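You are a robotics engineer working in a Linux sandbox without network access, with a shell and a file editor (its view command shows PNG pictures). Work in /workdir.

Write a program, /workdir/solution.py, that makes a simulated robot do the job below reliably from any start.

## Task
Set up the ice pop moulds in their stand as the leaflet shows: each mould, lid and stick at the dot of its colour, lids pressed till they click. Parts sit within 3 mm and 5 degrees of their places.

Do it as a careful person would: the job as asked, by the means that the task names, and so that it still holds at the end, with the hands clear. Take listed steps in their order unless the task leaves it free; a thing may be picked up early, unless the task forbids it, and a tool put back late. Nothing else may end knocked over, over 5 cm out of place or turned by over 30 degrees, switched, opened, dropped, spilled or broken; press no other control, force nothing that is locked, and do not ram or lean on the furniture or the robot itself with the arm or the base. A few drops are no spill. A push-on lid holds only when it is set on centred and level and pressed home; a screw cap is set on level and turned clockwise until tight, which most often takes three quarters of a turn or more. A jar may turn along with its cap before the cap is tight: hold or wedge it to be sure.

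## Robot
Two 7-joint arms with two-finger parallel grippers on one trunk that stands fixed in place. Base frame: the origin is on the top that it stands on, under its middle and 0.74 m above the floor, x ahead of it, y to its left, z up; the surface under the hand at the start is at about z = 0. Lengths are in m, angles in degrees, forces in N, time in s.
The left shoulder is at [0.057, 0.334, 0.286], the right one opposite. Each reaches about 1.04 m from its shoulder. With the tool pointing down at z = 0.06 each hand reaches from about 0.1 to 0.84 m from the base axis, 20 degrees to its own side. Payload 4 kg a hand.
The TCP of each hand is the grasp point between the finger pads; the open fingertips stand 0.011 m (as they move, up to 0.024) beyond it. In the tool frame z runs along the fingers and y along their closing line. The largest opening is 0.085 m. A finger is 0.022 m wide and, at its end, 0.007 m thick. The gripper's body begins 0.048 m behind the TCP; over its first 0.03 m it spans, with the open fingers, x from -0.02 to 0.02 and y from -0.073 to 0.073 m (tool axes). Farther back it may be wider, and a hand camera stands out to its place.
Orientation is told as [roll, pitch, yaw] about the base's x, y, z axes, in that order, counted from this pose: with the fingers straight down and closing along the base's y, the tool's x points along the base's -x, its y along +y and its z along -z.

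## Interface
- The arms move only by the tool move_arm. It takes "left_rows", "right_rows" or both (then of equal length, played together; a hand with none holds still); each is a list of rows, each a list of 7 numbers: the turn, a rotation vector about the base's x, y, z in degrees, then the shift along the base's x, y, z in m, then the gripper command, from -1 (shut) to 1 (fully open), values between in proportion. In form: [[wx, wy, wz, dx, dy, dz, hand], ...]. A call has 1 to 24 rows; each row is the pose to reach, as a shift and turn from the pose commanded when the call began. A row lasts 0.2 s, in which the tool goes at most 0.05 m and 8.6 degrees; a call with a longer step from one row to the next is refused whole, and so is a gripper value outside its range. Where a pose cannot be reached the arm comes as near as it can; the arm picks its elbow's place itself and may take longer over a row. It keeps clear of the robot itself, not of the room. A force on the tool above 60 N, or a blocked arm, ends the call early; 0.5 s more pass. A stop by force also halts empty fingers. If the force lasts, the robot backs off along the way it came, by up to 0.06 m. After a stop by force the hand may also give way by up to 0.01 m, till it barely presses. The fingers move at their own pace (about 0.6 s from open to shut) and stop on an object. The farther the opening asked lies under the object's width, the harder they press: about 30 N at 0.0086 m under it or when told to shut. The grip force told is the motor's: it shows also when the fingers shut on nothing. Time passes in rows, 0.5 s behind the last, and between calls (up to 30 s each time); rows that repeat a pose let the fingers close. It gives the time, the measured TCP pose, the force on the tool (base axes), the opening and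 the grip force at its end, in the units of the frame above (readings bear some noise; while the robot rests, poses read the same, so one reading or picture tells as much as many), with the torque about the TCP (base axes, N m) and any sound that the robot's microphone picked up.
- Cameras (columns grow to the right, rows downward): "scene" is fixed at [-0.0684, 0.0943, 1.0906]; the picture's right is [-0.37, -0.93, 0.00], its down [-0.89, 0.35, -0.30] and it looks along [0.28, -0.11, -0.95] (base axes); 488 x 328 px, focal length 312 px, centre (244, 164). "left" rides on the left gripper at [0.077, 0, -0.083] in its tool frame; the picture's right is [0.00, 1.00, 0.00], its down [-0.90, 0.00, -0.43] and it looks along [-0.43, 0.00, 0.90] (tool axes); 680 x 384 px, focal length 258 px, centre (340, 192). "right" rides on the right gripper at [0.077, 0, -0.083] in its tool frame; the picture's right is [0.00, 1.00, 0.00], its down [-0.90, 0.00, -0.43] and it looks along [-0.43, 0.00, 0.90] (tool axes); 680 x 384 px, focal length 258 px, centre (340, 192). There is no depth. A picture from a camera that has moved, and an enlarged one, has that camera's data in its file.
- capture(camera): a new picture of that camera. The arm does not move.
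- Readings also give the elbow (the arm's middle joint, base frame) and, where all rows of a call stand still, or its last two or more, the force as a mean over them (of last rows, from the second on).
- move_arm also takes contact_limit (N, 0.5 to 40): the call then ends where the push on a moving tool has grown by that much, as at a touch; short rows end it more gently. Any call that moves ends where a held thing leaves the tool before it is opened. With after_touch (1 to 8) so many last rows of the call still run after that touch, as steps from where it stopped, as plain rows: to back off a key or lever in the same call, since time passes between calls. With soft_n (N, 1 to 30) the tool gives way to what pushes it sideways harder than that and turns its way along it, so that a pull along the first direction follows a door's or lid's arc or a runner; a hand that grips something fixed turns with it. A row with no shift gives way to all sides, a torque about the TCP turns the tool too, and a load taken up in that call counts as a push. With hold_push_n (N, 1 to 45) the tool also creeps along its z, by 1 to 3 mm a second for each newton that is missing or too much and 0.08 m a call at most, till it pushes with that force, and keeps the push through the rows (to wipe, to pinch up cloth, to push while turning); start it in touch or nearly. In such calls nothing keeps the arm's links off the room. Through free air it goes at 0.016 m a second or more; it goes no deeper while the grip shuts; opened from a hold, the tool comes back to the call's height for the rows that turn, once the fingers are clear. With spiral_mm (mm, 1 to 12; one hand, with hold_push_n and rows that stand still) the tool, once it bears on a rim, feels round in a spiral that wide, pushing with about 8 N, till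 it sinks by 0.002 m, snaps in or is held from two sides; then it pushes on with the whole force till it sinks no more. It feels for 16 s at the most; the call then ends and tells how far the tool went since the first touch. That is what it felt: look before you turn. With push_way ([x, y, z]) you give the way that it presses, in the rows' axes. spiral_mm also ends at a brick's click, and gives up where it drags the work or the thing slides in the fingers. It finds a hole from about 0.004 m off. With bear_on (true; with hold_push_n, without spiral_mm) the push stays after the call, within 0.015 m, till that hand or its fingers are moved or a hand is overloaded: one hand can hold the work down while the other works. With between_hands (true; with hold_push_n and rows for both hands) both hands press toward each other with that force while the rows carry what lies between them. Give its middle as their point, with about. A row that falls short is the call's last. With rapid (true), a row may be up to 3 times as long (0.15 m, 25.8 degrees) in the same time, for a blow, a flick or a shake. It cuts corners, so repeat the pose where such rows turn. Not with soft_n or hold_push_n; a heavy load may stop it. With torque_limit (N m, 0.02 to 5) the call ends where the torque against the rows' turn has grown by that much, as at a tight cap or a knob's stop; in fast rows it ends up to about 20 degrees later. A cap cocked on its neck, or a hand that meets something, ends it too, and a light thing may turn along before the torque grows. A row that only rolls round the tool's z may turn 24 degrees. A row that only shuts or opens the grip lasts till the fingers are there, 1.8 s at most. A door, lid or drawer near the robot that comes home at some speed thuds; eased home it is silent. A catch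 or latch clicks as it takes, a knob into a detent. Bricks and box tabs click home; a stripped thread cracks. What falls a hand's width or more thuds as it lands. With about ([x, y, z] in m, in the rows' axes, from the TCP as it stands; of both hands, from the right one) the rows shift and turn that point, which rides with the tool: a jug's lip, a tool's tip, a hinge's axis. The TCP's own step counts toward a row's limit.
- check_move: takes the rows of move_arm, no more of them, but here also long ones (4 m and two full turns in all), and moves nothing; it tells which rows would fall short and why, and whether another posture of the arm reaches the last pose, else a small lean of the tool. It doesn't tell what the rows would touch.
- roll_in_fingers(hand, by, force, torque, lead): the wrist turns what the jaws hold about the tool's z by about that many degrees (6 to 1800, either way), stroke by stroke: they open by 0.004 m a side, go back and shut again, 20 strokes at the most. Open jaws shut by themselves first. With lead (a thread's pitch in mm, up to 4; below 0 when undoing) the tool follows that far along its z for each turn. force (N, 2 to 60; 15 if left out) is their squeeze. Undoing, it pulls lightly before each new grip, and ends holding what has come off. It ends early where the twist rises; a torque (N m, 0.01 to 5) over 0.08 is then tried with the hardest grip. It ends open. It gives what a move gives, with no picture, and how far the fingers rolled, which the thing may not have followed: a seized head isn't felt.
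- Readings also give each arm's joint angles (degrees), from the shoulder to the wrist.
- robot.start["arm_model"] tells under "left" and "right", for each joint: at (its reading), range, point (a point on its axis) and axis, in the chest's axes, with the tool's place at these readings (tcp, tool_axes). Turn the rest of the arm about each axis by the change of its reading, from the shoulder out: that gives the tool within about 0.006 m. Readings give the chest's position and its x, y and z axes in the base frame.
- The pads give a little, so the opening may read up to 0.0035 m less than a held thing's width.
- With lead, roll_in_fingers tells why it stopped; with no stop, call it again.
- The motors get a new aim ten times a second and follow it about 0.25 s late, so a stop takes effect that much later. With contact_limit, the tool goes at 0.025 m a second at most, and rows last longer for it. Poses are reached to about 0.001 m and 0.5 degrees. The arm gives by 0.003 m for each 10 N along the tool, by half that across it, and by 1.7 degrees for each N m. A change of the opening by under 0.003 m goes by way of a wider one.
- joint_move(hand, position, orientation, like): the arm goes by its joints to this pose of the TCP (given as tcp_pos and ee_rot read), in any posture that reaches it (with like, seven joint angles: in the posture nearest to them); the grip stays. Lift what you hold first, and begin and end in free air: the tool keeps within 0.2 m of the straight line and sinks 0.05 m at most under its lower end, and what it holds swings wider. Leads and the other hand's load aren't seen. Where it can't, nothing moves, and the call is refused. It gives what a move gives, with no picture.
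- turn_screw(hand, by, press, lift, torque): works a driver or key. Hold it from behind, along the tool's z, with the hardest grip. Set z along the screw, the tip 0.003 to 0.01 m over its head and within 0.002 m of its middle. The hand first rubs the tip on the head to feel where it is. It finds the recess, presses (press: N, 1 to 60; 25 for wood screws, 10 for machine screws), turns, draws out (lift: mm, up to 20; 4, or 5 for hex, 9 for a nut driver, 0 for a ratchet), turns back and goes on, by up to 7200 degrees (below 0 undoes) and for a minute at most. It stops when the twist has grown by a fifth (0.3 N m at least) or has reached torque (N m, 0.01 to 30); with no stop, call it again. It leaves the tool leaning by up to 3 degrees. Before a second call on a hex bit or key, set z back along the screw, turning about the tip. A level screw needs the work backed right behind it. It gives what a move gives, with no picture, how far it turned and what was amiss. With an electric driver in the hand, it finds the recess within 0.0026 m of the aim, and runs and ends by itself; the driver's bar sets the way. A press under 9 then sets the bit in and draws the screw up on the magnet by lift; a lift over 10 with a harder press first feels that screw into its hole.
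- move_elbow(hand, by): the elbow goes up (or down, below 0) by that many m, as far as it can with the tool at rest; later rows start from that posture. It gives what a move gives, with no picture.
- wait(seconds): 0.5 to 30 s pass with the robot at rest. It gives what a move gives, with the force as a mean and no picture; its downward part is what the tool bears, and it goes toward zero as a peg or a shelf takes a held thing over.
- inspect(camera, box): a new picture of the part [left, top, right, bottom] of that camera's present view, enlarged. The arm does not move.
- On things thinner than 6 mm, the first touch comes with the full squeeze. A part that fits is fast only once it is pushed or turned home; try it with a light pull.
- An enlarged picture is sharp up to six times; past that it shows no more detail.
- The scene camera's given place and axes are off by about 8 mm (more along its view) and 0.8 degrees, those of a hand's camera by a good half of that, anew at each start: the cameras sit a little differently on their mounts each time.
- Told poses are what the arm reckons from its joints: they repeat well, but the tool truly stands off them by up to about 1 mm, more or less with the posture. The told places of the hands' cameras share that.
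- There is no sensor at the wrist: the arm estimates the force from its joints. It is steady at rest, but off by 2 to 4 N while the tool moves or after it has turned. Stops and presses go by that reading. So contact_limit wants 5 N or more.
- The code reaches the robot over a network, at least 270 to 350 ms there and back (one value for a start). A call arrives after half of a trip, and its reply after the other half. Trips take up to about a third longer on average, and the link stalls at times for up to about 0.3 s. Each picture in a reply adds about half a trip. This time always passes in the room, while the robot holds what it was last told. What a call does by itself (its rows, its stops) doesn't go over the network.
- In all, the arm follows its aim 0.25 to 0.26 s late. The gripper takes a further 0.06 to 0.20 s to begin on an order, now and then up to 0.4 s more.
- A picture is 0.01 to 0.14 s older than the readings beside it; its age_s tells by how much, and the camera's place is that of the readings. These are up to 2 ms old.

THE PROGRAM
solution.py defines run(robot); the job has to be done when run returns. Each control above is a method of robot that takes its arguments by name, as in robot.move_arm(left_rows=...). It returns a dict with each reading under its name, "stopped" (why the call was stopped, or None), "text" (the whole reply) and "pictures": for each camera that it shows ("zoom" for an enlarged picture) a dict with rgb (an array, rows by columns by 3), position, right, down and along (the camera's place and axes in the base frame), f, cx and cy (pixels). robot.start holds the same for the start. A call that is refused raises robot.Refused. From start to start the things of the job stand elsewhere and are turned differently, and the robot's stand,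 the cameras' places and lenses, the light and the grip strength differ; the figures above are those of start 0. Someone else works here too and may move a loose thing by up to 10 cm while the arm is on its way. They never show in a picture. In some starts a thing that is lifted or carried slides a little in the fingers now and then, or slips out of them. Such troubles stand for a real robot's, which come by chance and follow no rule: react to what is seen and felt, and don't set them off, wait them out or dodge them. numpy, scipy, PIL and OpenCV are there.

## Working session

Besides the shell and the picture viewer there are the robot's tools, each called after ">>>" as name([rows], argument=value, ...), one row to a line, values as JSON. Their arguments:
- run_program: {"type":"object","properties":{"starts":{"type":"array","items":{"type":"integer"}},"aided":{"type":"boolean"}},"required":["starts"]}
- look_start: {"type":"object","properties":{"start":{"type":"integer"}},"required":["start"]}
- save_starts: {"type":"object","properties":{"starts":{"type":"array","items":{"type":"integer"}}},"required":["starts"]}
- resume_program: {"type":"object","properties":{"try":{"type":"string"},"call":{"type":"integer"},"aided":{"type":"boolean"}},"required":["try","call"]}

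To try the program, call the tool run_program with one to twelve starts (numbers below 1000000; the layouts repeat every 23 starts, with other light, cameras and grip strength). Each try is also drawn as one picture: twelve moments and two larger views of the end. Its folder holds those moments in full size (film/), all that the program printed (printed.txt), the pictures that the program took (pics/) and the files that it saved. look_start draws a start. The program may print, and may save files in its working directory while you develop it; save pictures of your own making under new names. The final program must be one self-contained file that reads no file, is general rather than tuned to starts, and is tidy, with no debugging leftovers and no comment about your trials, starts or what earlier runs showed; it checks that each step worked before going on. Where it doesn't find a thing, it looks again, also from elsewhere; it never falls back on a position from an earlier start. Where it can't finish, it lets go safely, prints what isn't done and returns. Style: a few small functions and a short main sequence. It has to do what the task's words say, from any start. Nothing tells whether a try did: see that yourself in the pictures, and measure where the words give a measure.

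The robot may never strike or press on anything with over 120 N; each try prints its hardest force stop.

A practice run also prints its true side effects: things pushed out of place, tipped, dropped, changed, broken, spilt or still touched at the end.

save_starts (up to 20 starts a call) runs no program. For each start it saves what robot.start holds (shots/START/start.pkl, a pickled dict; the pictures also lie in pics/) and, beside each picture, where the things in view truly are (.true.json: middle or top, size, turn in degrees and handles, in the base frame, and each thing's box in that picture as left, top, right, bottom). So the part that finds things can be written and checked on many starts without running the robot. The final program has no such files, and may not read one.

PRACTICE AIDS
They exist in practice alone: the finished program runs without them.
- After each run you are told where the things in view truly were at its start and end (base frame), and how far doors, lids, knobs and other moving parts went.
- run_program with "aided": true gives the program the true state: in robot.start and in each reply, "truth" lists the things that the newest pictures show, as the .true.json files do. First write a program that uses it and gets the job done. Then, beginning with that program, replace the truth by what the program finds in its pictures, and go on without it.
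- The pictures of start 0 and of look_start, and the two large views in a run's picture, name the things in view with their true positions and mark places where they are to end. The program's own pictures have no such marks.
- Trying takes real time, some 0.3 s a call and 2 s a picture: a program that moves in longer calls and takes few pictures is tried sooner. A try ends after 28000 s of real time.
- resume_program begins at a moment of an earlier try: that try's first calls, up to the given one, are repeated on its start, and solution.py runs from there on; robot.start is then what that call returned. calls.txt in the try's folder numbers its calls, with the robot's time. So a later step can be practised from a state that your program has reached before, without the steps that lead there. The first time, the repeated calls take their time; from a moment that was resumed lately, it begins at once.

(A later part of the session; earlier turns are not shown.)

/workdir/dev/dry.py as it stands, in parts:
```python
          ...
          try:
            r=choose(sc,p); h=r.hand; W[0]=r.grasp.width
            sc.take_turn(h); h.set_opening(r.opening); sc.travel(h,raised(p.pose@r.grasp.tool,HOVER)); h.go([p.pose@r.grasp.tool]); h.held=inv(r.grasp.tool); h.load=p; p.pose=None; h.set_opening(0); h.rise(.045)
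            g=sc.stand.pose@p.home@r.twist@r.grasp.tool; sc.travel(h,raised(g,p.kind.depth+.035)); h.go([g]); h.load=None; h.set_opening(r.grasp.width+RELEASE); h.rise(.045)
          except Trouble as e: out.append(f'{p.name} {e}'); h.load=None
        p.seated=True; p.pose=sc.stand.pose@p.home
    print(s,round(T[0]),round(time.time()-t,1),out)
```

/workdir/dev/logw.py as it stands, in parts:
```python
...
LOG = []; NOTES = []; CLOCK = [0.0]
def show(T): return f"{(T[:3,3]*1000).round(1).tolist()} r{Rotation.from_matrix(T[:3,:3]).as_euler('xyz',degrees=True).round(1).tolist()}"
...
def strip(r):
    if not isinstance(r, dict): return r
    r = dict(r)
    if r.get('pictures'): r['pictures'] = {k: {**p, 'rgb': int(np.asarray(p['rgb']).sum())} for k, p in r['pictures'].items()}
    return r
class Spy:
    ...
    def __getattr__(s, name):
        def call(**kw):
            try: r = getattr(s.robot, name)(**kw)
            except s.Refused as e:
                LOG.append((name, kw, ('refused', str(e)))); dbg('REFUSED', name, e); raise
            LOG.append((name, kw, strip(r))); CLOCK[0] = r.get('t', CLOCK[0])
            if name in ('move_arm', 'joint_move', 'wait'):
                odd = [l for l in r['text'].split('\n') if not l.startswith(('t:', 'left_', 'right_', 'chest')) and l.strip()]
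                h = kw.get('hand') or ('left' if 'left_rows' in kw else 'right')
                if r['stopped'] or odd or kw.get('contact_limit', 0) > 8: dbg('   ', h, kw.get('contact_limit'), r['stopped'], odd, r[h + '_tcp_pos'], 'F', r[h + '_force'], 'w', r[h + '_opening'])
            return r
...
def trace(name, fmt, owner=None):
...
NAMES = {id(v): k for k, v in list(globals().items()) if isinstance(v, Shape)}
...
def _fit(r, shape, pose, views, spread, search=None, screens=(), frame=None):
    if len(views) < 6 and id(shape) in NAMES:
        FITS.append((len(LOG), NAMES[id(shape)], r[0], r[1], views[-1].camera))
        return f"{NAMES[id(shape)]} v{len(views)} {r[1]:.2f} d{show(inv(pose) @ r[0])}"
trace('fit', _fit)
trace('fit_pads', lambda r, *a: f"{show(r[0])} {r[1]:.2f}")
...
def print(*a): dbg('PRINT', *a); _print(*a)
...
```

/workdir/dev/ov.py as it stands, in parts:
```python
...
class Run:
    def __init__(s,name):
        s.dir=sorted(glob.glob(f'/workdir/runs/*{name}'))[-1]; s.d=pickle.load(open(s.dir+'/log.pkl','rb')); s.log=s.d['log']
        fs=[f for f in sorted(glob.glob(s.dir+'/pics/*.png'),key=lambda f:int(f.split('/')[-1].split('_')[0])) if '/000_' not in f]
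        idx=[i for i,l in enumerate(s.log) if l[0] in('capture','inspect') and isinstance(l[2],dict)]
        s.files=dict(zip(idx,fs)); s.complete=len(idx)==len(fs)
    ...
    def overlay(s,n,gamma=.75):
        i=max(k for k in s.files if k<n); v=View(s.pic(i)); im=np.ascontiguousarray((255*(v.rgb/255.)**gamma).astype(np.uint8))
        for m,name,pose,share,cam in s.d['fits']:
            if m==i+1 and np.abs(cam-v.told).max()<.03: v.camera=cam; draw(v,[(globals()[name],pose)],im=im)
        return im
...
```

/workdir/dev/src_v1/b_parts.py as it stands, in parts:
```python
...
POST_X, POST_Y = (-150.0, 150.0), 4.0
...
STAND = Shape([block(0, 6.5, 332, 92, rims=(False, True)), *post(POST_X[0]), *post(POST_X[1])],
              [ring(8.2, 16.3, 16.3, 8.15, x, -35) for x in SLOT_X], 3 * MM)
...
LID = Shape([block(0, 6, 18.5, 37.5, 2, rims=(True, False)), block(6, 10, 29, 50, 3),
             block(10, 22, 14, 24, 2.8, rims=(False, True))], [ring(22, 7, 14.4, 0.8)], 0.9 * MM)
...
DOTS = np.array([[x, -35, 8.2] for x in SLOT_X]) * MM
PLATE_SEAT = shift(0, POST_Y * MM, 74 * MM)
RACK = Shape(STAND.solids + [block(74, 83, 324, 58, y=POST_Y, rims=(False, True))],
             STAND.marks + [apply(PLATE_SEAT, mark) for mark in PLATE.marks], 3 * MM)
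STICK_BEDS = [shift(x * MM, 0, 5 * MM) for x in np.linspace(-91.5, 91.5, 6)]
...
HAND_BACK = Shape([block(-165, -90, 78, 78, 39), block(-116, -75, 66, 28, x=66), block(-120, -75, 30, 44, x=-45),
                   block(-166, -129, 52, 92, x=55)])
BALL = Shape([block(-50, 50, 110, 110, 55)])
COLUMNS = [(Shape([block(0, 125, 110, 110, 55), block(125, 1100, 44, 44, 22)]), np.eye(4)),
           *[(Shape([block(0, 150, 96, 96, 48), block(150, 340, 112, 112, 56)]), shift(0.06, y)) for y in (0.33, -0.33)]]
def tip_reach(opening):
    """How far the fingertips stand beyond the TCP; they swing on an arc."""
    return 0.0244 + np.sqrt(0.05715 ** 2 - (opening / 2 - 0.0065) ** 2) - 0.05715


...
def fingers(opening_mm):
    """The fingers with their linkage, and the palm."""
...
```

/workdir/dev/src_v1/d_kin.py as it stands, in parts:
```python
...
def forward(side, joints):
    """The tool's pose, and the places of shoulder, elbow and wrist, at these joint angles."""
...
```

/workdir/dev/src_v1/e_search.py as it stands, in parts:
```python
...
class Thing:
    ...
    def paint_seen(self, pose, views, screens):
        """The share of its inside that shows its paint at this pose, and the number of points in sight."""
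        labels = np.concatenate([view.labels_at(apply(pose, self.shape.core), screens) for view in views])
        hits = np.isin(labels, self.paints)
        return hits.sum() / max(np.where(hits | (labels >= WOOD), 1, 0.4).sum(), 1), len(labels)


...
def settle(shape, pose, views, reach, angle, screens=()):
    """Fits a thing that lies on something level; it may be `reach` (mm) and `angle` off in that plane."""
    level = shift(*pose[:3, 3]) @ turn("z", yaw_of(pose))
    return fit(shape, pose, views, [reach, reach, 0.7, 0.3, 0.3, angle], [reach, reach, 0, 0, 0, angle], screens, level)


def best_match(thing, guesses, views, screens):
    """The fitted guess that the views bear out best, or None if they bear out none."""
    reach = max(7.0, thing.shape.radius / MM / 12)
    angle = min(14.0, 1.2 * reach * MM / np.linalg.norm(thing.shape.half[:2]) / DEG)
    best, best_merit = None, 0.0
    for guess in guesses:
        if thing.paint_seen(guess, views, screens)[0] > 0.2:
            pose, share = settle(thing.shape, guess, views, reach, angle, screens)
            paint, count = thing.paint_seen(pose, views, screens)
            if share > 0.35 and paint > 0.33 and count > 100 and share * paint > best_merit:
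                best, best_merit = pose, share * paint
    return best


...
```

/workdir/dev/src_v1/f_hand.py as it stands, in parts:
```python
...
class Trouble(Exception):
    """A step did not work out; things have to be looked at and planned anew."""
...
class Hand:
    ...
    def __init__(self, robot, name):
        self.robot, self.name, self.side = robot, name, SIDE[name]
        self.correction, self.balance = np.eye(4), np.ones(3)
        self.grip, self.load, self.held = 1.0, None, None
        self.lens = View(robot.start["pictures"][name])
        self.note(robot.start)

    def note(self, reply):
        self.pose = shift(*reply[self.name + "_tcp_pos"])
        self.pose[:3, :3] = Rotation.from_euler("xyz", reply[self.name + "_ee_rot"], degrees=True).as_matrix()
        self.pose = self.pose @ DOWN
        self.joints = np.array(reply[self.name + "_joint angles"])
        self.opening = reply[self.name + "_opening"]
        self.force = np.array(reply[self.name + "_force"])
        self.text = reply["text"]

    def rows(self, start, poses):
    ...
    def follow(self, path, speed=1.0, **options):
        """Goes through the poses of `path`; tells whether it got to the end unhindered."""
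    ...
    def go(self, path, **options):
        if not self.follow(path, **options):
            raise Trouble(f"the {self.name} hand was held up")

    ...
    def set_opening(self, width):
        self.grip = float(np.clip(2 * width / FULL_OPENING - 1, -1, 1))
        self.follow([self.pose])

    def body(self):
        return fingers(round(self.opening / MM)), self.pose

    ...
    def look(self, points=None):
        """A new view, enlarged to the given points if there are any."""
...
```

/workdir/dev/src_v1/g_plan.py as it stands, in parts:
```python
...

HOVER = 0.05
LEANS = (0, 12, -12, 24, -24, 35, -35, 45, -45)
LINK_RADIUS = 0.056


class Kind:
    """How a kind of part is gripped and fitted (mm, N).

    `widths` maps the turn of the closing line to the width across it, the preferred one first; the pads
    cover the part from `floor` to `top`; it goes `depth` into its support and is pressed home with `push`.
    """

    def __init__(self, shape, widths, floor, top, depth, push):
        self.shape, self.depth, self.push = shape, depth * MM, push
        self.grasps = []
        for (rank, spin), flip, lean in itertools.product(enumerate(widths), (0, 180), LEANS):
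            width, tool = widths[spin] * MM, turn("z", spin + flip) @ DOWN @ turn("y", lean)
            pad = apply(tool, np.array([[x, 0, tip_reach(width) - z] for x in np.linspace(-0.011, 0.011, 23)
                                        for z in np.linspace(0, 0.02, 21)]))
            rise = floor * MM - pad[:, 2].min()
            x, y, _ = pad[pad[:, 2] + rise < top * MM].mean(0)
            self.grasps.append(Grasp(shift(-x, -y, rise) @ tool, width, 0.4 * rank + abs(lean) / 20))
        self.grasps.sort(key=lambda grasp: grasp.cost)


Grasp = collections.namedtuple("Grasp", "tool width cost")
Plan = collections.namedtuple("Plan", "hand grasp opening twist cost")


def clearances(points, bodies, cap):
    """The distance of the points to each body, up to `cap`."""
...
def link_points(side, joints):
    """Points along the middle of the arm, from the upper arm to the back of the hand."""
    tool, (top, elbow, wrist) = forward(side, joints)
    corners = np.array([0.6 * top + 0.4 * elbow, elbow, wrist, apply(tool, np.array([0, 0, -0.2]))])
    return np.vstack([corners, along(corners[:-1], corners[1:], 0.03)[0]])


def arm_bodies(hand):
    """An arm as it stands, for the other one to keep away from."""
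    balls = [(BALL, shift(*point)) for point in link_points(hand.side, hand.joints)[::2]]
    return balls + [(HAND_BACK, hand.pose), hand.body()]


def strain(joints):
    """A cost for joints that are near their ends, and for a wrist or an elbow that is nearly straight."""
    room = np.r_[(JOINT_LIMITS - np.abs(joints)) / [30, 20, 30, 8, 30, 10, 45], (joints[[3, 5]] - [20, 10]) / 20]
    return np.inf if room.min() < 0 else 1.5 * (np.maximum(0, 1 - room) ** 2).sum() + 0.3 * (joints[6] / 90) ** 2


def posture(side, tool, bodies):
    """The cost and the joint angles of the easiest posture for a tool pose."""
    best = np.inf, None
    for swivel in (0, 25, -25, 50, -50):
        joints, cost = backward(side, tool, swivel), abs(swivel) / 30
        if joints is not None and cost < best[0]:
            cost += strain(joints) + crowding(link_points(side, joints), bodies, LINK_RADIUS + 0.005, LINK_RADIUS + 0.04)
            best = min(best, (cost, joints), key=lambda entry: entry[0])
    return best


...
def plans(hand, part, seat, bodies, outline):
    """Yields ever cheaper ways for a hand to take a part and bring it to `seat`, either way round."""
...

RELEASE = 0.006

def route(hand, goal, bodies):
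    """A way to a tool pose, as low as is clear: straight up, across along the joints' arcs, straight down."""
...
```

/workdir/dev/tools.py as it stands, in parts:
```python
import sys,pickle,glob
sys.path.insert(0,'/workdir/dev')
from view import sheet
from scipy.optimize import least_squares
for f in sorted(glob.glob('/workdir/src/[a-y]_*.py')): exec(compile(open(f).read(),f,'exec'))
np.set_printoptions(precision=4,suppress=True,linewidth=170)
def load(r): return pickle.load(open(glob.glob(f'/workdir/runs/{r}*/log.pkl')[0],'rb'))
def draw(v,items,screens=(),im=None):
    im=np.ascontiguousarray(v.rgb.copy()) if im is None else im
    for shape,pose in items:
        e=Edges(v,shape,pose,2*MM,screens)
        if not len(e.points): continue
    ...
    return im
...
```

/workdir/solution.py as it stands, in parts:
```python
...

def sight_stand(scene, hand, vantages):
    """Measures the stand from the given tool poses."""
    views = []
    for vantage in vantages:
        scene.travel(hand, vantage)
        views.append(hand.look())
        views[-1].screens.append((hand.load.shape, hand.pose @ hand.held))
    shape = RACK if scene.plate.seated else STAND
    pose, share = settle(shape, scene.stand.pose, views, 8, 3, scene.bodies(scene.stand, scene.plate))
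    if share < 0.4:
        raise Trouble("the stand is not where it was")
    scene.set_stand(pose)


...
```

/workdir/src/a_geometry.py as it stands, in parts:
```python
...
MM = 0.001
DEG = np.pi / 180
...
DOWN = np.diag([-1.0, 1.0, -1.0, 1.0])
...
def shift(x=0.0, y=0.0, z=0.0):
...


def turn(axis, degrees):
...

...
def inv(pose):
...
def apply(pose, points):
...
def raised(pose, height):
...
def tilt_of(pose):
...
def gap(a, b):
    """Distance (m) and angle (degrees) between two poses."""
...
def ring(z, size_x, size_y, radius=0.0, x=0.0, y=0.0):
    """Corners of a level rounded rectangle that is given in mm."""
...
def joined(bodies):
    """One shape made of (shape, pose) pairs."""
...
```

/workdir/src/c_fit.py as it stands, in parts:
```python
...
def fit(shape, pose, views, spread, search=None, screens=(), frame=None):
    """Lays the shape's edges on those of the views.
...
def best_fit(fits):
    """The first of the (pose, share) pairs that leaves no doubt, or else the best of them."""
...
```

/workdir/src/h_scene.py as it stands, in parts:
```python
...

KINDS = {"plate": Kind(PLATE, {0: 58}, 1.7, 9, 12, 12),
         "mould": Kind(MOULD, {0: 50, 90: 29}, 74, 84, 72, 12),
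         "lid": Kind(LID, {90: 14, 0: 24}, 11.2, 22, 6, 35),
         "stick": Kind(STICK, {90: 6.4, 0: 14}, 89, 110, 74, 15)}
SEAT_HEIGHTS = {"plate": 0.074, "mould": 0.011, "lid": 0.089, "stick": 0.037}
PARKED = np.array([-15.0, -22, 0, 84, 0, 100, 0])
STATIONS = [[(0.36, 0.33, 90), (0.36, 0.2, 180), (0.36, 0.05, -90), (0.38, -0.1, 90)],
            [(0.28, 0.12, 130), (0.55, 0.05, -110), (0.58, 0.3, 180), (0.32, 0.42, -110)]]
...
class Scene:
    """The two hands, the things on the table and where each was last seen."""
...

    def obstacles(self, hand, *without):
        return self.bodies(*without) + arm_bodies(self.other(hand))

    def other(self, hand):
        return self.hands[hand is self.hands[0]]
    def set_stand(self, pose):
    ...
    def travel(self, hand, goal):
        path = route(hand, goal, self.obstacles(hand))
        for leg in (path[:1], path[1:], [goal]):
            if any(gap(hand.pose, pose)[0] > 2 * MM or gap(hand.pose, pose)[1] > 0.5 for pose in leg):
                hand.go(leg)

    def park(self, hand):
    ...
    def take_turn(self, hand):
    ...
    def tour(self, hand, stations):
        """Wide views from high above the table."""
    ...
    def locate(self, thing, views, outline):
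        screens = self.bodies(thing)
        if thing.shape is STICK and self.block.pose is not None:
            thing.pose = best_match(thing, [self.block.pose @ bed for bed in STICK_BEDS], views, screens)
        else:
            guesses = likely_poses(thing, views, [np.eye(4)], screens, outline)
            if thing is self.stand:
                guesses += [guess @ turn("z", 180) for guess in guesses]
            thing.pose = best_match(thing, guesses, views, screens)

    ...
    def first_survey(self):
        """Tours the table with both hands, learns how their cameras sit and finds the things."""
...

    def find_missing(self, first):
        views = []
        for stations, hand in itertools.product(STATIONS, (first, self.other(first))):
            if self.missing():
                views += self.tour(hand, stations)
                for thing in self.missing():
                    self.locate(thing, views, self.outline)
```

```bash
cd /workdir && python3 - <<'E'
def sub(p,a,b):
    s=open(p).read(); assert s.count(a)==1,(p,a,s.count(a)); open(p,'w').write(s.replace(a,b))
# ---- hand
sub('src/f_hand.py','''        self.grip, self.load, self.held = 1.0, None, None
''','''        self.grip, self.load, self.held, self.clicked = 1.0, None, None, False
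''')
sub('src/f_hand.py','''        self.force = np.array(reply[self.name + "_force"])
        self.text = reply["text"]
''','''        self.clicked |= any(line.startswith("heard") and ("snap" in line or "click" in line)
                            for line in reply["text"].splitlines())
''')
# ---- search
sub('src/e_search.py','''def best_match(thing, guesses, views, screens):
    """The fitted guess that the views bear out best, or None if they bear out none."""
    reach = max(7.0, thing.shape.radius / MM / 12)
    angle = min(14.0, 1.2 * reach * MM / np.linalg.norm(thing.shape.half[:2]) / DEG)
''','''def best_match(thing, guesses, views, screens, angle=14.0):
    """The fitted guess that the views bear out best, or None if they bear out none."""
    reach = max(7.0, thing.shape.radius / MM / 12)
    angle = min(angle, 1.2 * reach * MM / np.linalg.norm(thing.shape.half[:2]) / DEG)
''')
sub('src/e_search.py','share > 0.35 and paint > 0.33 and count > 100','share > 0.4 and paint > 0.33 and count > 60')
sub('src/h_scene.py','for bed in STICK_BEDS], views, screens)','for bed in STICK_BEDS], views, screens, 0.5)')
# ---- plan
sub('src/g_plan.py','''cover the part from `floor` to `top`; it goes `depth` into its support and is pressed home with `push`.''','''cover the part from `floor` to `top`; it goes `depth` into its support. Its turn as seen from afar may be
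    off by `doubt` degrees.''')
sub('src/g_plan.py','''top, depth, push):
        self.shape, self.depth, self.push = shape, depth * MM, push''','''top, depth, doubt):
        self.shape, self.depth, self.doubt = shape, depth * MM, doubt''')
sub('src/g_plan.py','(mm, N)','(mm)')
sub('src/h_scene.py','1.7, 9, 12, 12)','1.7, 9, 12, 2)'); sub('src/h_scene.py','74, 84, 72, 12)','74, 84, 72, 8)')
sub('src/h_scene.py','11.2, 22, 6, 35)','11.2, 22, 6, 10)'); sub('src/h_scene.py','89, 110, 74, 15)','89, 110, 74, 1)')
s=open('src/g_plan.py').read(); a=s.index('RELEASE = 0.006')
s=s[:a]+'''def route(hand, goal, things, robot_bodies):
    """A way to a tool pose: straight up over the loose things, across along the joints' arcs, straight down."""
    points = np.vstack([hand.body()[0].skin, HAND_BACK.skin]
                       + ([apply(hand.held, hand.load.shape.skin)] if hand.load else []))
    bodies = things + robot_bodies

    def above(pose, height):
        for rise in np.linspace(max(0.0, height - apply(pose, points)[:, 2].min()), 0, 9):
            joints = posture(hand.side, raised(pose, rise), bodies)[1]
            if joints is not None:
                return raised(pose, rise), joints
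        return pose, hand.joints if pose is hand.pose else None

    def clearance(pose, joints):
        links = link_points(hand.side, joints)
        return min([0.02, *clearances(apply(pose, points), bodies, 0.02),
                    *(room - LINK_RADIUS for room in clearances(links, things, LINK_RADIUS + 0.02)),
                    *(room - LINK_RADIUS + 0.02 for room in clearances(links, robot_bodies, LINK_RADIUS))])

    best, best_room = None, 0.001
    for detour, height in itertools.product(DETOURS, (0.125, 0.17, 0.23, 0.31)):
        (first, start), (last, end) = above(hand.pose, height), above(goal, height)
        if end is None:
            break
        middle = (start + end) / 2
        if any(detour):
            middle = posture(hand.side, shift(*detour) @ forward(hand.side, middle)[0], bodies)[1]
        if middle is not None:
            steps = np.vstack([np.linspace(a, b, 2 + int(np.abs(b - a).max() / 4))[1:]
                               for a, b in ((start, middle), (middle, end))])
            path = [forward(hand.side, joints)[0] for joints in steps]
            room = min(clearance(pose, joints) for pose, joints in zip(path, steps))
            if room > best_room + 0.003:
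                best, best_room = [first, *path[:-1], last], room
            if best_room > 0.015:
                break
    if best is None:
        raise Trouble(f"no clear way for the {hand.name} hand")
    return best
'''
s=s.replace('''HOVER = 0.05
''','''HOVER, RELEASE = 0.05, 0.006
DETOURS = [(0, 0, 0), (0.1, 0, 0), (-0.1, 0, 0), (0, 0.12, 0), (0, -0.12, 0), (0, 0, 0.12)]
''')
open('src/g_plan.py','w').write(s)
sub('src/h_scene.py','''    def obstacles(self, hand, *without):
        return self.bodies(*without) + arm_bodies(self.other(hand))

''','''    def rack(self):
        """The stand with all that is seated in it, as one shape."""
        return joined([(STAND, np.eye(4))] + [(part.shape, part.home) for part in self.parts if part.seated])

''')
sub('src/h_scene.py','route(hand, goal, self.obstacles(hand))','route(hand, goal, self.bodies()[len(COLUMNS):], COLUMNS + arm_bodies(self.other(hand)))')
sub('src/h_scene.py','''                views += self.tour(hand, stations)
''','''                views += self.tour(hand, stations)
                self.forget_moved(views)
''')
sub('src/h_scene.py','''    def find_missing(self''','''    def forget_moved(self, views):
        for thing in self.things:
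            if thing.pose is not None and not getattr(thing, "seated", False):
                paint, count = thing.paint_seen(thing.pose, views, self.bodies(thing))
                if count > 100 and paint < 0.25:
                    print("moved", thing.name, paint, count)
                    thing.pose = None

    def find_missing(self''')
s=open('src/b_parts.py').read(); a=s.index('RACK ='); b=s.index('STICK_BEDS')
s=s[:a]+s[b:]; s=s.replace('PLATE_SEAT = shift(0, POST_Y * MM, 74 * MM)\n',''); open('src/b_parts.py','w').write(s)
E
cat > src/i_work.py <<'E'


# ---------------------------------------------------------------- taking and fitting a part

TOUCH, PRESS = 8.0, 35.0


def choose(scene, part):
    seat = scene.stand.pose @ part.home
    options = [plan for hand in scene.hands for plan in plans(hand, part, seat, scene.bodies(part), scene.outline)]
    if not options:
        raise Trouble("no grasp can reach it")
    return min(options, key=lambda plan: plan.cost + 0.3 * (plan.hand.pose[2, 3] > 0.5))


def sight(scene, hand, part, reach):
    """Measures a part that lies under the hand."""
    view, screens = hand.look(apply(part.pose, part.shape.points)), scene.bodies(part)
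    pose, share = settle(part.shape, part.pose, [view], reach, part.kind.doubt, screens)
    if share < 0.6 or part.paint_seen(pose, [view], screens)[0] < 0.3:
        part.pose = None
        raise Trouble("it is not where it was")
    part.pose = pose


def squared(held):
    """A part's pose in the tool frame, moved to lie flat against the pads and midway between them."""
    axis = held[:3, np.abs(held[1, :3]).argmax()]
    held = held.copy()
    held[:3, :3] = Rotation.from_rotvec(np.cross(axis * np.sign(axis[1]), [0, 1, 0])).as_matrix() @ held[:3, :3]
    held[1, 3] = 0.0
    return held


def fetch(scene, part, plan):
    hand, grasp = plan.hand, plan.grasp
    scene.take_turn(hand)
    hand.set_opening(plan.opening)
    scene.travel(hand, raised(part.pose @ grasp.tool, HOVER))
    sight(scene, hand, part, 8)
    hand.follow([raised(part.pose @ grasp.tool, 0.03), part.pose @ grasp.tool], contact_limit=TOUCH)
    sight(scene, hand, part, 3)
    if gap(hand.pose, part.pose @ grasp.tool)[0] > 1.2 * MM:
        hand.follow([part.pose @ grasp.tool], contact_limit=TOUCH)
    if gap(hand.pose, part.pose @ grasp.tool)[0] > 3 * MM:
        raise Trouble("the fingers don't get round it")
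    hand.held, hand.load, part.pose = squared(inv(hand.pose) @ part.pose), part, None
    hand.set_opening(0.0)
    check_hold(hand, grasp)
    hand.go([raised(hand.pose, 0.045)], speed=0.5)
    check_hold(hand, grasp)


def check_hold(hand, grasp):
    if abs(hand.opening - grasp.width) > 4 * MM:
        hand.load = None
        raise Trouble("it is not between the fingers")


def measure_load(hand, view):
    """Finds how the part sits in the fingers, where it may have slid and turned."""
    pivot = view.tool @ shift(0, 0, tip_reach(hand.opening) - 6 * MM)
    last = inv(pivot) @ view.tool @ squared(hand.held)
    starts = [(0, None)] + [(angle, [10, 0, 10, 0, 5, 0]) for angle in (0, 8, -8, 16, -16, 25, -25, 35, -35)]
    pose, share = best_fit(fit(hand.load.shape, pivot @ turn("y", angle) @ last, [view], [3, 0.7, 3, 0.5, 4, 0.4],
                               search, (), pivot) for angle, search in starts)
    if share < 0.65:
        raise Trouble("it doesn't show clearly in the fingers")
    hand.held = inv(view.tool) @ pose
    view.screens.append((hand.load.shape, pose))


def sight_stand(scene, hand, vantages):
    """Measures the stand from the given tool poses."""
    views = []
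    for vantage in vantages:
        scene.travel(hand, vantage)
        views.append(hand.look())
        views[-1].screens.append((hand.load.shape, hand.pose @ hand.held))
    seated = [part for part in scene.parts if part.seated]
    pose, share = settle(scene.rack(), scene.stand.pose, views, 8, 3, scene.bodies(scene.stand, *seated))
    if share < 0.45:
        raise Trouble("the stand is not where it was")
    scene.set_stand(pose)


def line_up(scene, part, plan):
    """Brings the held part to just above its support, by pictures of both; returns the pose it is to reach."""
    hand, support = plan.hand, part.support
    seat = inv(support.home) @ part.home if support is not scene.stand else part.home

    def over(height, aside=0.0):
        return raised(base @ seat @ shift(0, aside) @ plan.twist, part.kind.depth + height) @ inv(hand.held)

    base = support.pose
    sight_stand(scene, hand, [over(0.035, y) for y in ((-0.075, 0.075) if part is scene.plate else (0,))])
    base, views = support.pose, []
    scene.travel(hand, over(0.035))
    check_hold(hand, plan.grasp)
    for attempt in range(5):
        mouth = apply(raised(base @ seat, part.kind.depth), ring(0, 50, 70))
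        views.append(hand.look(np.vstack([apply(hand.pose @ hand.held, part.shape.points), mouth])))
        measure_load(hand, views[-1])
        if part is not scene.plate:
            searches = [None] + [[reach, reach, 0, 0, 0, 0.7 if support is scene.plate else 3] for reach in (3, 7)]
            base, share = best_fit(fit(support.shape, base, views, [2, 2, 0.7, 0.3, 0.3, 2], search,
                                       scene.bodies(support)) for search in searches)
            if share < 0.65:
                raise Trouble("its place doesn't show clearly")
        miss = apply(over(0.005) @ hand.held, part.shape.points) - apply(hand.pose @ hand.held, part.shape.points)
        if attempt and np.abs(miss[:, :2]).max() < part.kind.play:
            break
        hand.go([over(0.012), over(0.005)], contact_limit=TOUCH)
        check_hold(hand, plan.grasp)
    return base @ seat @ plan.twist


def insert(scene, part, plan):
    """Lowers the held part into its place, presses a lid till it clicks, and lets go."""
    hand = plan.hand
    seat = line_up(scene, part, plan)
    home, hand.clicked = seat @ inv(hand.held), False
    hand.follow([raised(home, -0.006)], contact_limit=TOUCH)
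    if hand.pose[2, 3] > home[2, 3] + 3 * MM:
        raise Trouble("it doesn't go in")
    if part.shape is LID:
        touch = hand.pose
        hand.follow([raised(touch, -0.016)], contact_limit=PRESS / 2 if hand.clicked else PRESS)
        hand.follow([touch])
        if not hand.clicked:
            raise Trouble("it doesn't click")
    hand.set_opening(plan.grasp.width + RELEASE)
    hand.load, part.pose = None, seat
    hand.go([raised(home, 0.045)], speed=0.6)
    view = hand.look(apply(seat, part.shape.points))
    pose, share = best_fit(fit(part.shape, seat, [view], [1, 1, 2, 1, 1, 2], search, scene.bodies(part))
                           for search in (None, [3, 3, 5, 0, 0, 0]))
    if share < 0.6 or gap(seat, pose)[0] > 3 * MM or gap(seat, pose)[1] > 4:
        print("doubt", part.name, share, gap(seat, pose))
    part.seated = True


def install(scene, part):
    hand, plan = scene.hands[0], None
    for _ in range(6):
        try:
            if not hand.load:
                scene.find_missing(hand)
                if part.pose is None:
                    return
                plan = choose(scene, part)
                hand = plan.hand
                fetch(scene, part, plan)
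            insert(scene, part, plan)
            return
        except Trouble as trouble:
            print(f"{part.name}: {trouble}")
            hand.look()
            hand.rise(0.04)
            if hand.load and abs(hand.opening - plan.grasp.width) > 4 * MM:
                hand.load = None
            hand.look()
    if hand.load:
        raise Trouble("giving up")


def run(robot):
    scene = Scene(robot)
    scene.first_survey()
    for part in scene.parts:
        if part.support is scene.stand or part.support.seated:
            install(scene, part)
            if part.pose is None and part in scene.things:
                print("lost", part.name)
                scene.things.remove(part)
    for hand in scene.hands:
        scene.park(hand)
E
python3 - <<'E'
def sub(p,a,b):
    s=open(p).read(); assert s.count(a)==1,(p,a,s.count(a)); open(p,'w').write(s.replace(a,b))
import os; os.chdir('/workdir')
sub('src/g_plan.py','''top, depth, doubt):
        self.shape, self.depth, self.doubt = shape, depth * MM, doubt''','''top, depth, play, doubt):
        self.shape, self.depth, self.play, self.doubt = shape, depth * MM, play * MM, doubt''')
sub('src/g_plan.py','it goes `depth` into its support. Its turn as seen from afar may be\n    off by','it goes `depth` into its support when lined up within `play`.\n    Its turn as seen from afar may be off by')
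sub('src/h_scene.py','12, 2)','12, 0.8, 2)'); sub('src/h_scene.py','72, 8)','72, 0.8, 8)')
sub('src/h_scene.py','22, 6, 10)','22, 6, 0.6, 10)'); sub('src/h_scene.py','74, 1)','74, 1.2, 1)')
sub('dev/logw.py',"if not l.startswith(('t:', 'left_', 'right_', 'chest')) and l.strip()]","if not l.startswith(('t:', 'left_', 'right_', 'chest', 'left joints allow', 'right joints allow', 'stops so far')) and l.strip() and l != r['stopped']]")
sub('dev/logw.py',"kw.get('contact_limit', 0) > 8","'contact_limit' in kw")
sub('dev/logw.py',"trace('fit', _fit)","class _N(dict):\n    def __contains__(s, k): return True\n    def __missing__(s, k): return 'other'\nNAMES = _N(NAMES)\ntrace('fit', _fit)")
sub('dev/logw.py',"    if len(views) < 6 and id(shape) in NAMES:","    if len(views) < 4 and len(LOG) > 25:")
sub('dev/ov.py',"if m==i+1 and np","if m==i+1 and name!='other' and np")
E
sed -i 's/^    def sight_stand//' src/i_work.py; sed -i 's/W\[0\]=r.grasp.width/W[0]=r.grasp.width/' dev/dry.py; dev/build.sh dev/logw.py && cd dev && time python3 dry.py 2>&1 | tail -24
```

```text
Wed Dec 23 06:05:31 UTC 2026
0 301 3.2 []
1 288 4.4 ['blue mould no clear way for the right hand']
2 285 4.1 ['purple mould no clear way for the right hand']
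3 272 6.0 ['blue mould no grasp can reach it', 'purple mould no clear way for the right hand']
4 292 2.9 ['purple mould no clear way for the left hand']
5 281 4.5 ['purple mould no clear way for the right hand']
6 288 3.4 []
7 269 3.5 ['green mould no clear way for the left hand', 'blue mould no clear way for the left hand']
8 294 3.4 []
9 279 2.9 ['yellow lid no clear way for the left hand']
10 317 3.4 ['green stick no grasp can reach it']
11 293 2.6 []
12 259 3.9 ['yellow mould no clear way for the right hand', 'green stick no grasp can reach it', 'purple stick no grasp can reach it']
13 297 2.5 []
14 294 4.2 []
15 347 4.1 []
16 271 4.2 ['yellow mould no clear way for the right hand', 'red lid no clear way for the right hand']
17 284 2.3 []
18 286 2.4 []
19 260 3.2 ['red lid no clear way for the right hand', 'red stick no clear way for the right hand', 'orange stick no clear way for the right hand']
20 276 2.7 ['purple mould no clear way for the right hand']
21 282 2.4 []
22 257 3.3 ['red mould no clear way for the right hand', 'orange mould no clear way for the right hand']
real	1m20.821s
user	1m20.587s
sys	0m0.176s
```

```bash
cd /workdir/dev && cat plan_test.py | head -14; python3 - <<'E'
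s=open('dry.py').read()
s=s.replace("except Trouble as e: out.append(f'{p.name} {e}'); h.load=None","""except Trouble as e:
            out.append(f'{p.name} {e}')
            if len(sys.argv)>2 and 'way' in str(e):
                tb=e.__traceback__
                while tb.tb_next: tb=tb.tb_next
                L=tb.tb_frame.f_locals; print(p.name,h.name,'load' if h.load else 'empty',show(h.pose),'->',show(L['goal']),L['end'],'leaflet',show(sc.leaflet.pose))
                for height in (.125,.23):
                  (f,a),(l,b)=L['above'](h.pose,height),L['above'](L['goal'],height)
                  if b is not None:
                    Q=np.linspace(a,b,12); print('  ',a.round(),b.round(),[round(L['clearance'](forward(h.side,q)[0],q)*1000) for q in Q])
            h.load=None""")
open('dry.py','w').write(s)
E
python3 dry.py "[1,2,3,4,7,9,12,16,19,22]" v 2>&1 | cut -c1-260
```

```text
from tools import *
from truth import truth
import time
class R: pass
def fake(s):
    r=R(); r.start=pickle.load(open(f'../shots/{s}/start.pkl','rb')); sc=Scene(r); T=truth(s)
    for t in sc.things:
        n={'plate':'slotted plate','stand':'mould stand'}.get(t.name,t.name)
        if n in T: t.pose=flat(*T[n]['centre'][:2],T[n]['yaw'],T[n]['foot_top_z'][0])
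    for p in sc.parts[1:]: p.home[0,3]=SLOT_X[p.paints[0]]*MM
    sc.outline=np.array([[1,0,-1.],[0,1,-.8],[0,-1,-.8],[-1,0,-.2]])
    return sc
if __name__=='__main__':
  for s in range(23):
blue mould right empty [ 268.17 -385.78  528.36] rot [180. -18. -15.] -> [284.   291.   145.32] rot [180.   0.  56.] None leaflet [485.51 -37.41   0.  ] rot [  0.   0. -96.]
1 288 4.7 ['blue mould no clear way for the right hand']
purple mould right empty [ 268.17 -385.78  528.36] rot [180. -18. -15.] -> [283.   331.   145.32] rot [180.   0.  41.] None leaflet [480. -30.   0.] rot [  0.   0. -90.]
2 285 6.0 ['purple mould no clear way for the right hand']
purple mould right empty [159.98 -45.26 151.32] rot [180.   0.  85.] -> [236.13 277.5  147.14] rot [-180.   12.   87.] None leaflet [430.33 -12.03   0.  ] rot [  0.   0. -83.]
3 272 4.4 ['blue mould no grasp can reach it', 'purple mould no clear way for the right hand']
purple mould left load [245.29 315.03 142.95] rot [180.  24. -60.] -> [ 227.82 -185.65  215.95] rot [180.  24. -92.] None leaflet [480. -80.   0.] rot [  0.   0. -90.]
4 292 3.0 ['purple mould no clear way for the left hand']
green mould left load [230.02 125.53 142.14] rot [180.  12. -36.] -> [ 274.66 -230.68  215.14] rot [-180.   12.  -93.] None leaflet [ 484.99 -148.57    0.  ] rot [  0.   0. -91.]
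blue mould left load [303.    93.   140.32] rot [180.   0.  -6.] -> [ 272.38 -274.11  213.32] rot [-180.    0.  -93.] None leaflet [ 484.99 -148.57    0.  ] rot [  0.   0. -91.]
7 269 3.5 ['green mould no clear way for the left hand', 'blue mould no clear way for the left hand']
yellow lid left empty [265.   -11.   169.33] rot [180.   0. -90.] -> [  25.  -204.    85.6] rot [180.   0. 157.] None leaflet [491.99 -84.57   0.  ] rot [  0.   0. -91.]
9 279 2.9 ['yellow lid no clear way for the left hand']
yellow mould right empty [219.06 -95.69 153.14] rot [180.  12. 103.] -> [301.   294.   145.32] rot [180.   0.   7.] None leaflet [448.66 -29.84   0.  ] rot [  0.   0. -95.]
12 259 4.3 ['yellow mould no clear way for the right hand', 'green stick no grasp can reach it', 'purple stick no grasp can reach it']
yellow mould right empty [ 257.8  -148.92  151.32] rot [180.   0.  89.] -> [242.   336.   145.32] rot [180.   0.  10.] None leaflet [ 493.95 -100.86    0.  ] rot [  0.   0. -88.]
red lid right load [  34.74 -237.32   82.28] rot [180.  35. 116.] -> [ 257.12 -187.48  167.28] rot [180.  35.  89.] [ 57.9673  10.7814  -0.      97.3032  17.6159 102.2936  30.1033] leaflet [ 493.95 -100.86    0.  ] rot [  0.   0. -88.]
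   [112.  16.   0. 134.   2.  65.   2.] [ 58.  25.   0. 116.  18.  71.  20.] [16, 7, -13, -21, -8, 16, 20, 20, 20, 20, 20, 20]
   [112.   2.   0. 124.   2.  89.   3.] [ 58.  16.   0. 107.  17.  88.  26.] [16, 7, -13, -20, -8, 16, 20, 20, 20, 20, 20, 20]
16 271 5.3 ['yellow mould no clear way for the right hand', 'red lid no clear way for the right hand']
red lid right load [109.34 -82.8   82.35] rot [180.  12.  84.] -> [206.15 286.89 167.35] rot [180.  12.   8.] None leaflet [450.78 182.28   0.  ] rot [  0.   0. -86.]
red stick right load [ 435.  -219.   163.3] rot [180.   0.   6.] -> [202.96 286.44 259.3 ] rot [180.   0.   8.] None leaflet [450.78 182.28   0.  ] rot [  0.   0. -86.]
orange stick right load [ 427.  -145.   163.3] rot [180.   0.   6.] -> [209.36 240.89 259.3 ] rot [180.   0.   8.] None leaflet [450.78 182.28   0.  ] rot [  0.   0. -86.]
19 260 3.4 ['red lid no clear way for the right hand', 'red stick no clear way for the right hand', 'orange stick no clear way for the right hand']
red mould right empty [223.98  82.65 140.48] rot [180.   0.  85.] -> [300.   307.   145.32] rot [180.   0. 129.] None leaflet [482.  34.   0.] rot [  0.   0. -90.]
orange mould right empty [223.98  82.65 140.48] rot [180.   0.  85.] -> [118.54 232.64 147.95] rot [180.  24.   8.] [ 72.4753  46.1642  -0.      57.9139 -21.564   87.0068 -61.222 ] leaflet [482.  34.   0.] rot [  0.   0. -90.]
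   [ 68.  29.   0. 101.  -0.  51.  17.] [ 72.  50.  -0.  64. -22.  78. -58.] [20, 20, 20, 20, 20, 20, 20, 20, 20, 20, 15, 1]
   [68. 21.  0. 91. -0. 68. 17.] [ 72.  46.   0.  57. -22.  88. -62.] [20, 20, 20, 20, 20, 20, 20, 20, 20, 20, 14, 1]
22 257 3.4 ['red mould no clear way for the right hand', 'orange mould no clear way for the right hand']
```

```bash
cd /workdir && python3 - <<'E'
def sub(p,a,b):
    s=open(p).read(); assert s.count(a)==1,(p,a,s.count(a)); open(p,'w').write(s.replace(a,b))
s=open('src/g_plan.py').read(); a=s.index('    def clearance(pose, joints):')
s=s[:a]+'''    def least_room(steps):
        room = 0.02
        for joints in steps:
            links, skin = link_points(hand.side, joints), apply(forward(hand.side, joints)[0], points)
            room = min([room, skin[:, 2].min() - 0.02, *clearances(skin, bodies, 0.02),
                        *(each - LINK_RADIUS for each in clearances(links, things, LINK_RADIUS + 0.02)),
                        *(each - LINK_RADIUS + 0.02 for each in clearances(links, robot_bodies, LINK_RADIUS))])
            if room < best.room:
                break
        return room

    def consider(first, start, middle, end, last):
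        steps = np.vstack([np.linspace(a, b, 2 + int(np.abs(b - a).max() / 4))[1:]
                           for a, b in ((start, middle), (middle, end))])
        return max(best, Way(least_room(steps[:-1]) - 1e-4, first, start, middle, end, last, steps),
                   key=lambda way: way.room)

    best, random = Way(-1.0, *[None] * 6), np.random.default_rng(0)
    for height in (0.125, 0.17, 0.23, 0.31):
        (first, start), (last, end) = above(hand.pose, height), above(goal, height)
        if end is not None and best.room < 0.015:
            best = consider(first, start, (start + end) / 2, end, last)
    for _ in range(200):
        if -1 < best.room < 0.012:
            middle = best.middle + random.normal(size=7) * [8, 8, 0, 8, 8, 10, 15]
            if strain(middle) < 2 and tilt_of(forward(hand.side, middle)[0] @ DOWN) < 55:
                best = consider(best.first, best.start, middle, best.end, best.last)
    if best.room < 0.003:
        raise Trouble(f"no clear way for the {hand.name} hand")
    return [best.first, *(forward(hand.side, joints)[0] for joints in best.steps[:-1]), best.last]
'''
s=s.replace('''DETOURS = [(0, 0, 0), (0.1, 0, 0), (-0.1, 0, 0), (0, 0.12, 0), (0, -0.12, 0), (0, 0, 0.12)]
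''','')
s=s.replace('''Plan = collections.namedtuple("Plan", "hand grasp opening twist cost")
''','''Plan = collections.namedtuple("Plan", "hand grasp opening twist cost")
Way = collections.namedtuple("Way", "room first start middle end last steps")
''')
s=s.replace('''def arm_bodies(hand):
    """An arm as it stands, for the other one to keep away from."""
    balls = [(BALL, shift(*point)) for point in link_points(hand.side, hand.joints)[::2]]
    return balls + [(HAND_BACK, hand.pose), hand.body()]
''','''def arm_bodies(side, joints):
    """An arm in a posture, for the other one to keep away from."""
    tool = forward(side, joints)[0]
    return [(BALL, shift(*point)) for point in link_points(side, joints)[::2]] + [(HAND_BACK, tool), (fingers(60), tool)]
''')
s=s.replace('''    best = np.inf
    for grasp in part.kind.grasps:''','''    best, bodies = np.inf, bodies + arm_bodies(-hand.side, PARKED)
    for grasp in part.kind.grasps:''')
s=s.replace('LINK_RADIUS = 0.056\n','LINK_RADIUS = 0.056\nPARKED = np.array([-15.0, -20, 0, 60, 0, 90, 0])\n')
open('src/g_plan.py','w').write(s)
sub('src/h_scene.py','PARKED = np.array([-15.0, -22, 0, 84, 0, 100, 0])\n','')
sub('src/h_scene.py','COLUMNS + arm_bodies(self.other(hand)))','\n                     COLUMNS + arm_bodies(-hand.side, self.other(hand).joints))')
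sub('src/h_scene.py','self.bodies()[len(COLUMNS):], \n','self.bodies()[len(COLUMNS):],\n')
E
dev/build.sh dev/logw.py && cd dev && sed -i "s/if len(sys.argv)>2 and 'way'/if 0 and 'way'/" dry.py && time python3 dry.py 2>&1 | tail -24
```

```text
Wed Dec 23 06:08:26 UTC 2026
0 305 5.2 []
1 317 4.7 []
2 310 6.0 []
3 295 5.2 ['blue mould no grasp can reach it']
4 306 4.8 []
5 302 4.4 []
6 293 4.3 []
7 293 4.7 []
8 300 4.2 []
9 310 4.2 []
10 319 5.5 ['green stick no grasp can reach it']
11 300 4.6 []
12 284 5.6 ['green stick no grasp can reach it', 'purple stick no grasp can reach it']
13 301 4.2 []
14 302 4.7 []
15 351 6.5 []
16 298 6.1 []
17 287 5.0 []
18 289 4.8 []
19 296 5.0 []
20 301 3.7 []
21 282 3.5 []
22 298 3.6 []
real	1m51.642s
user	1m51.225s
sys	0m0.159s
```

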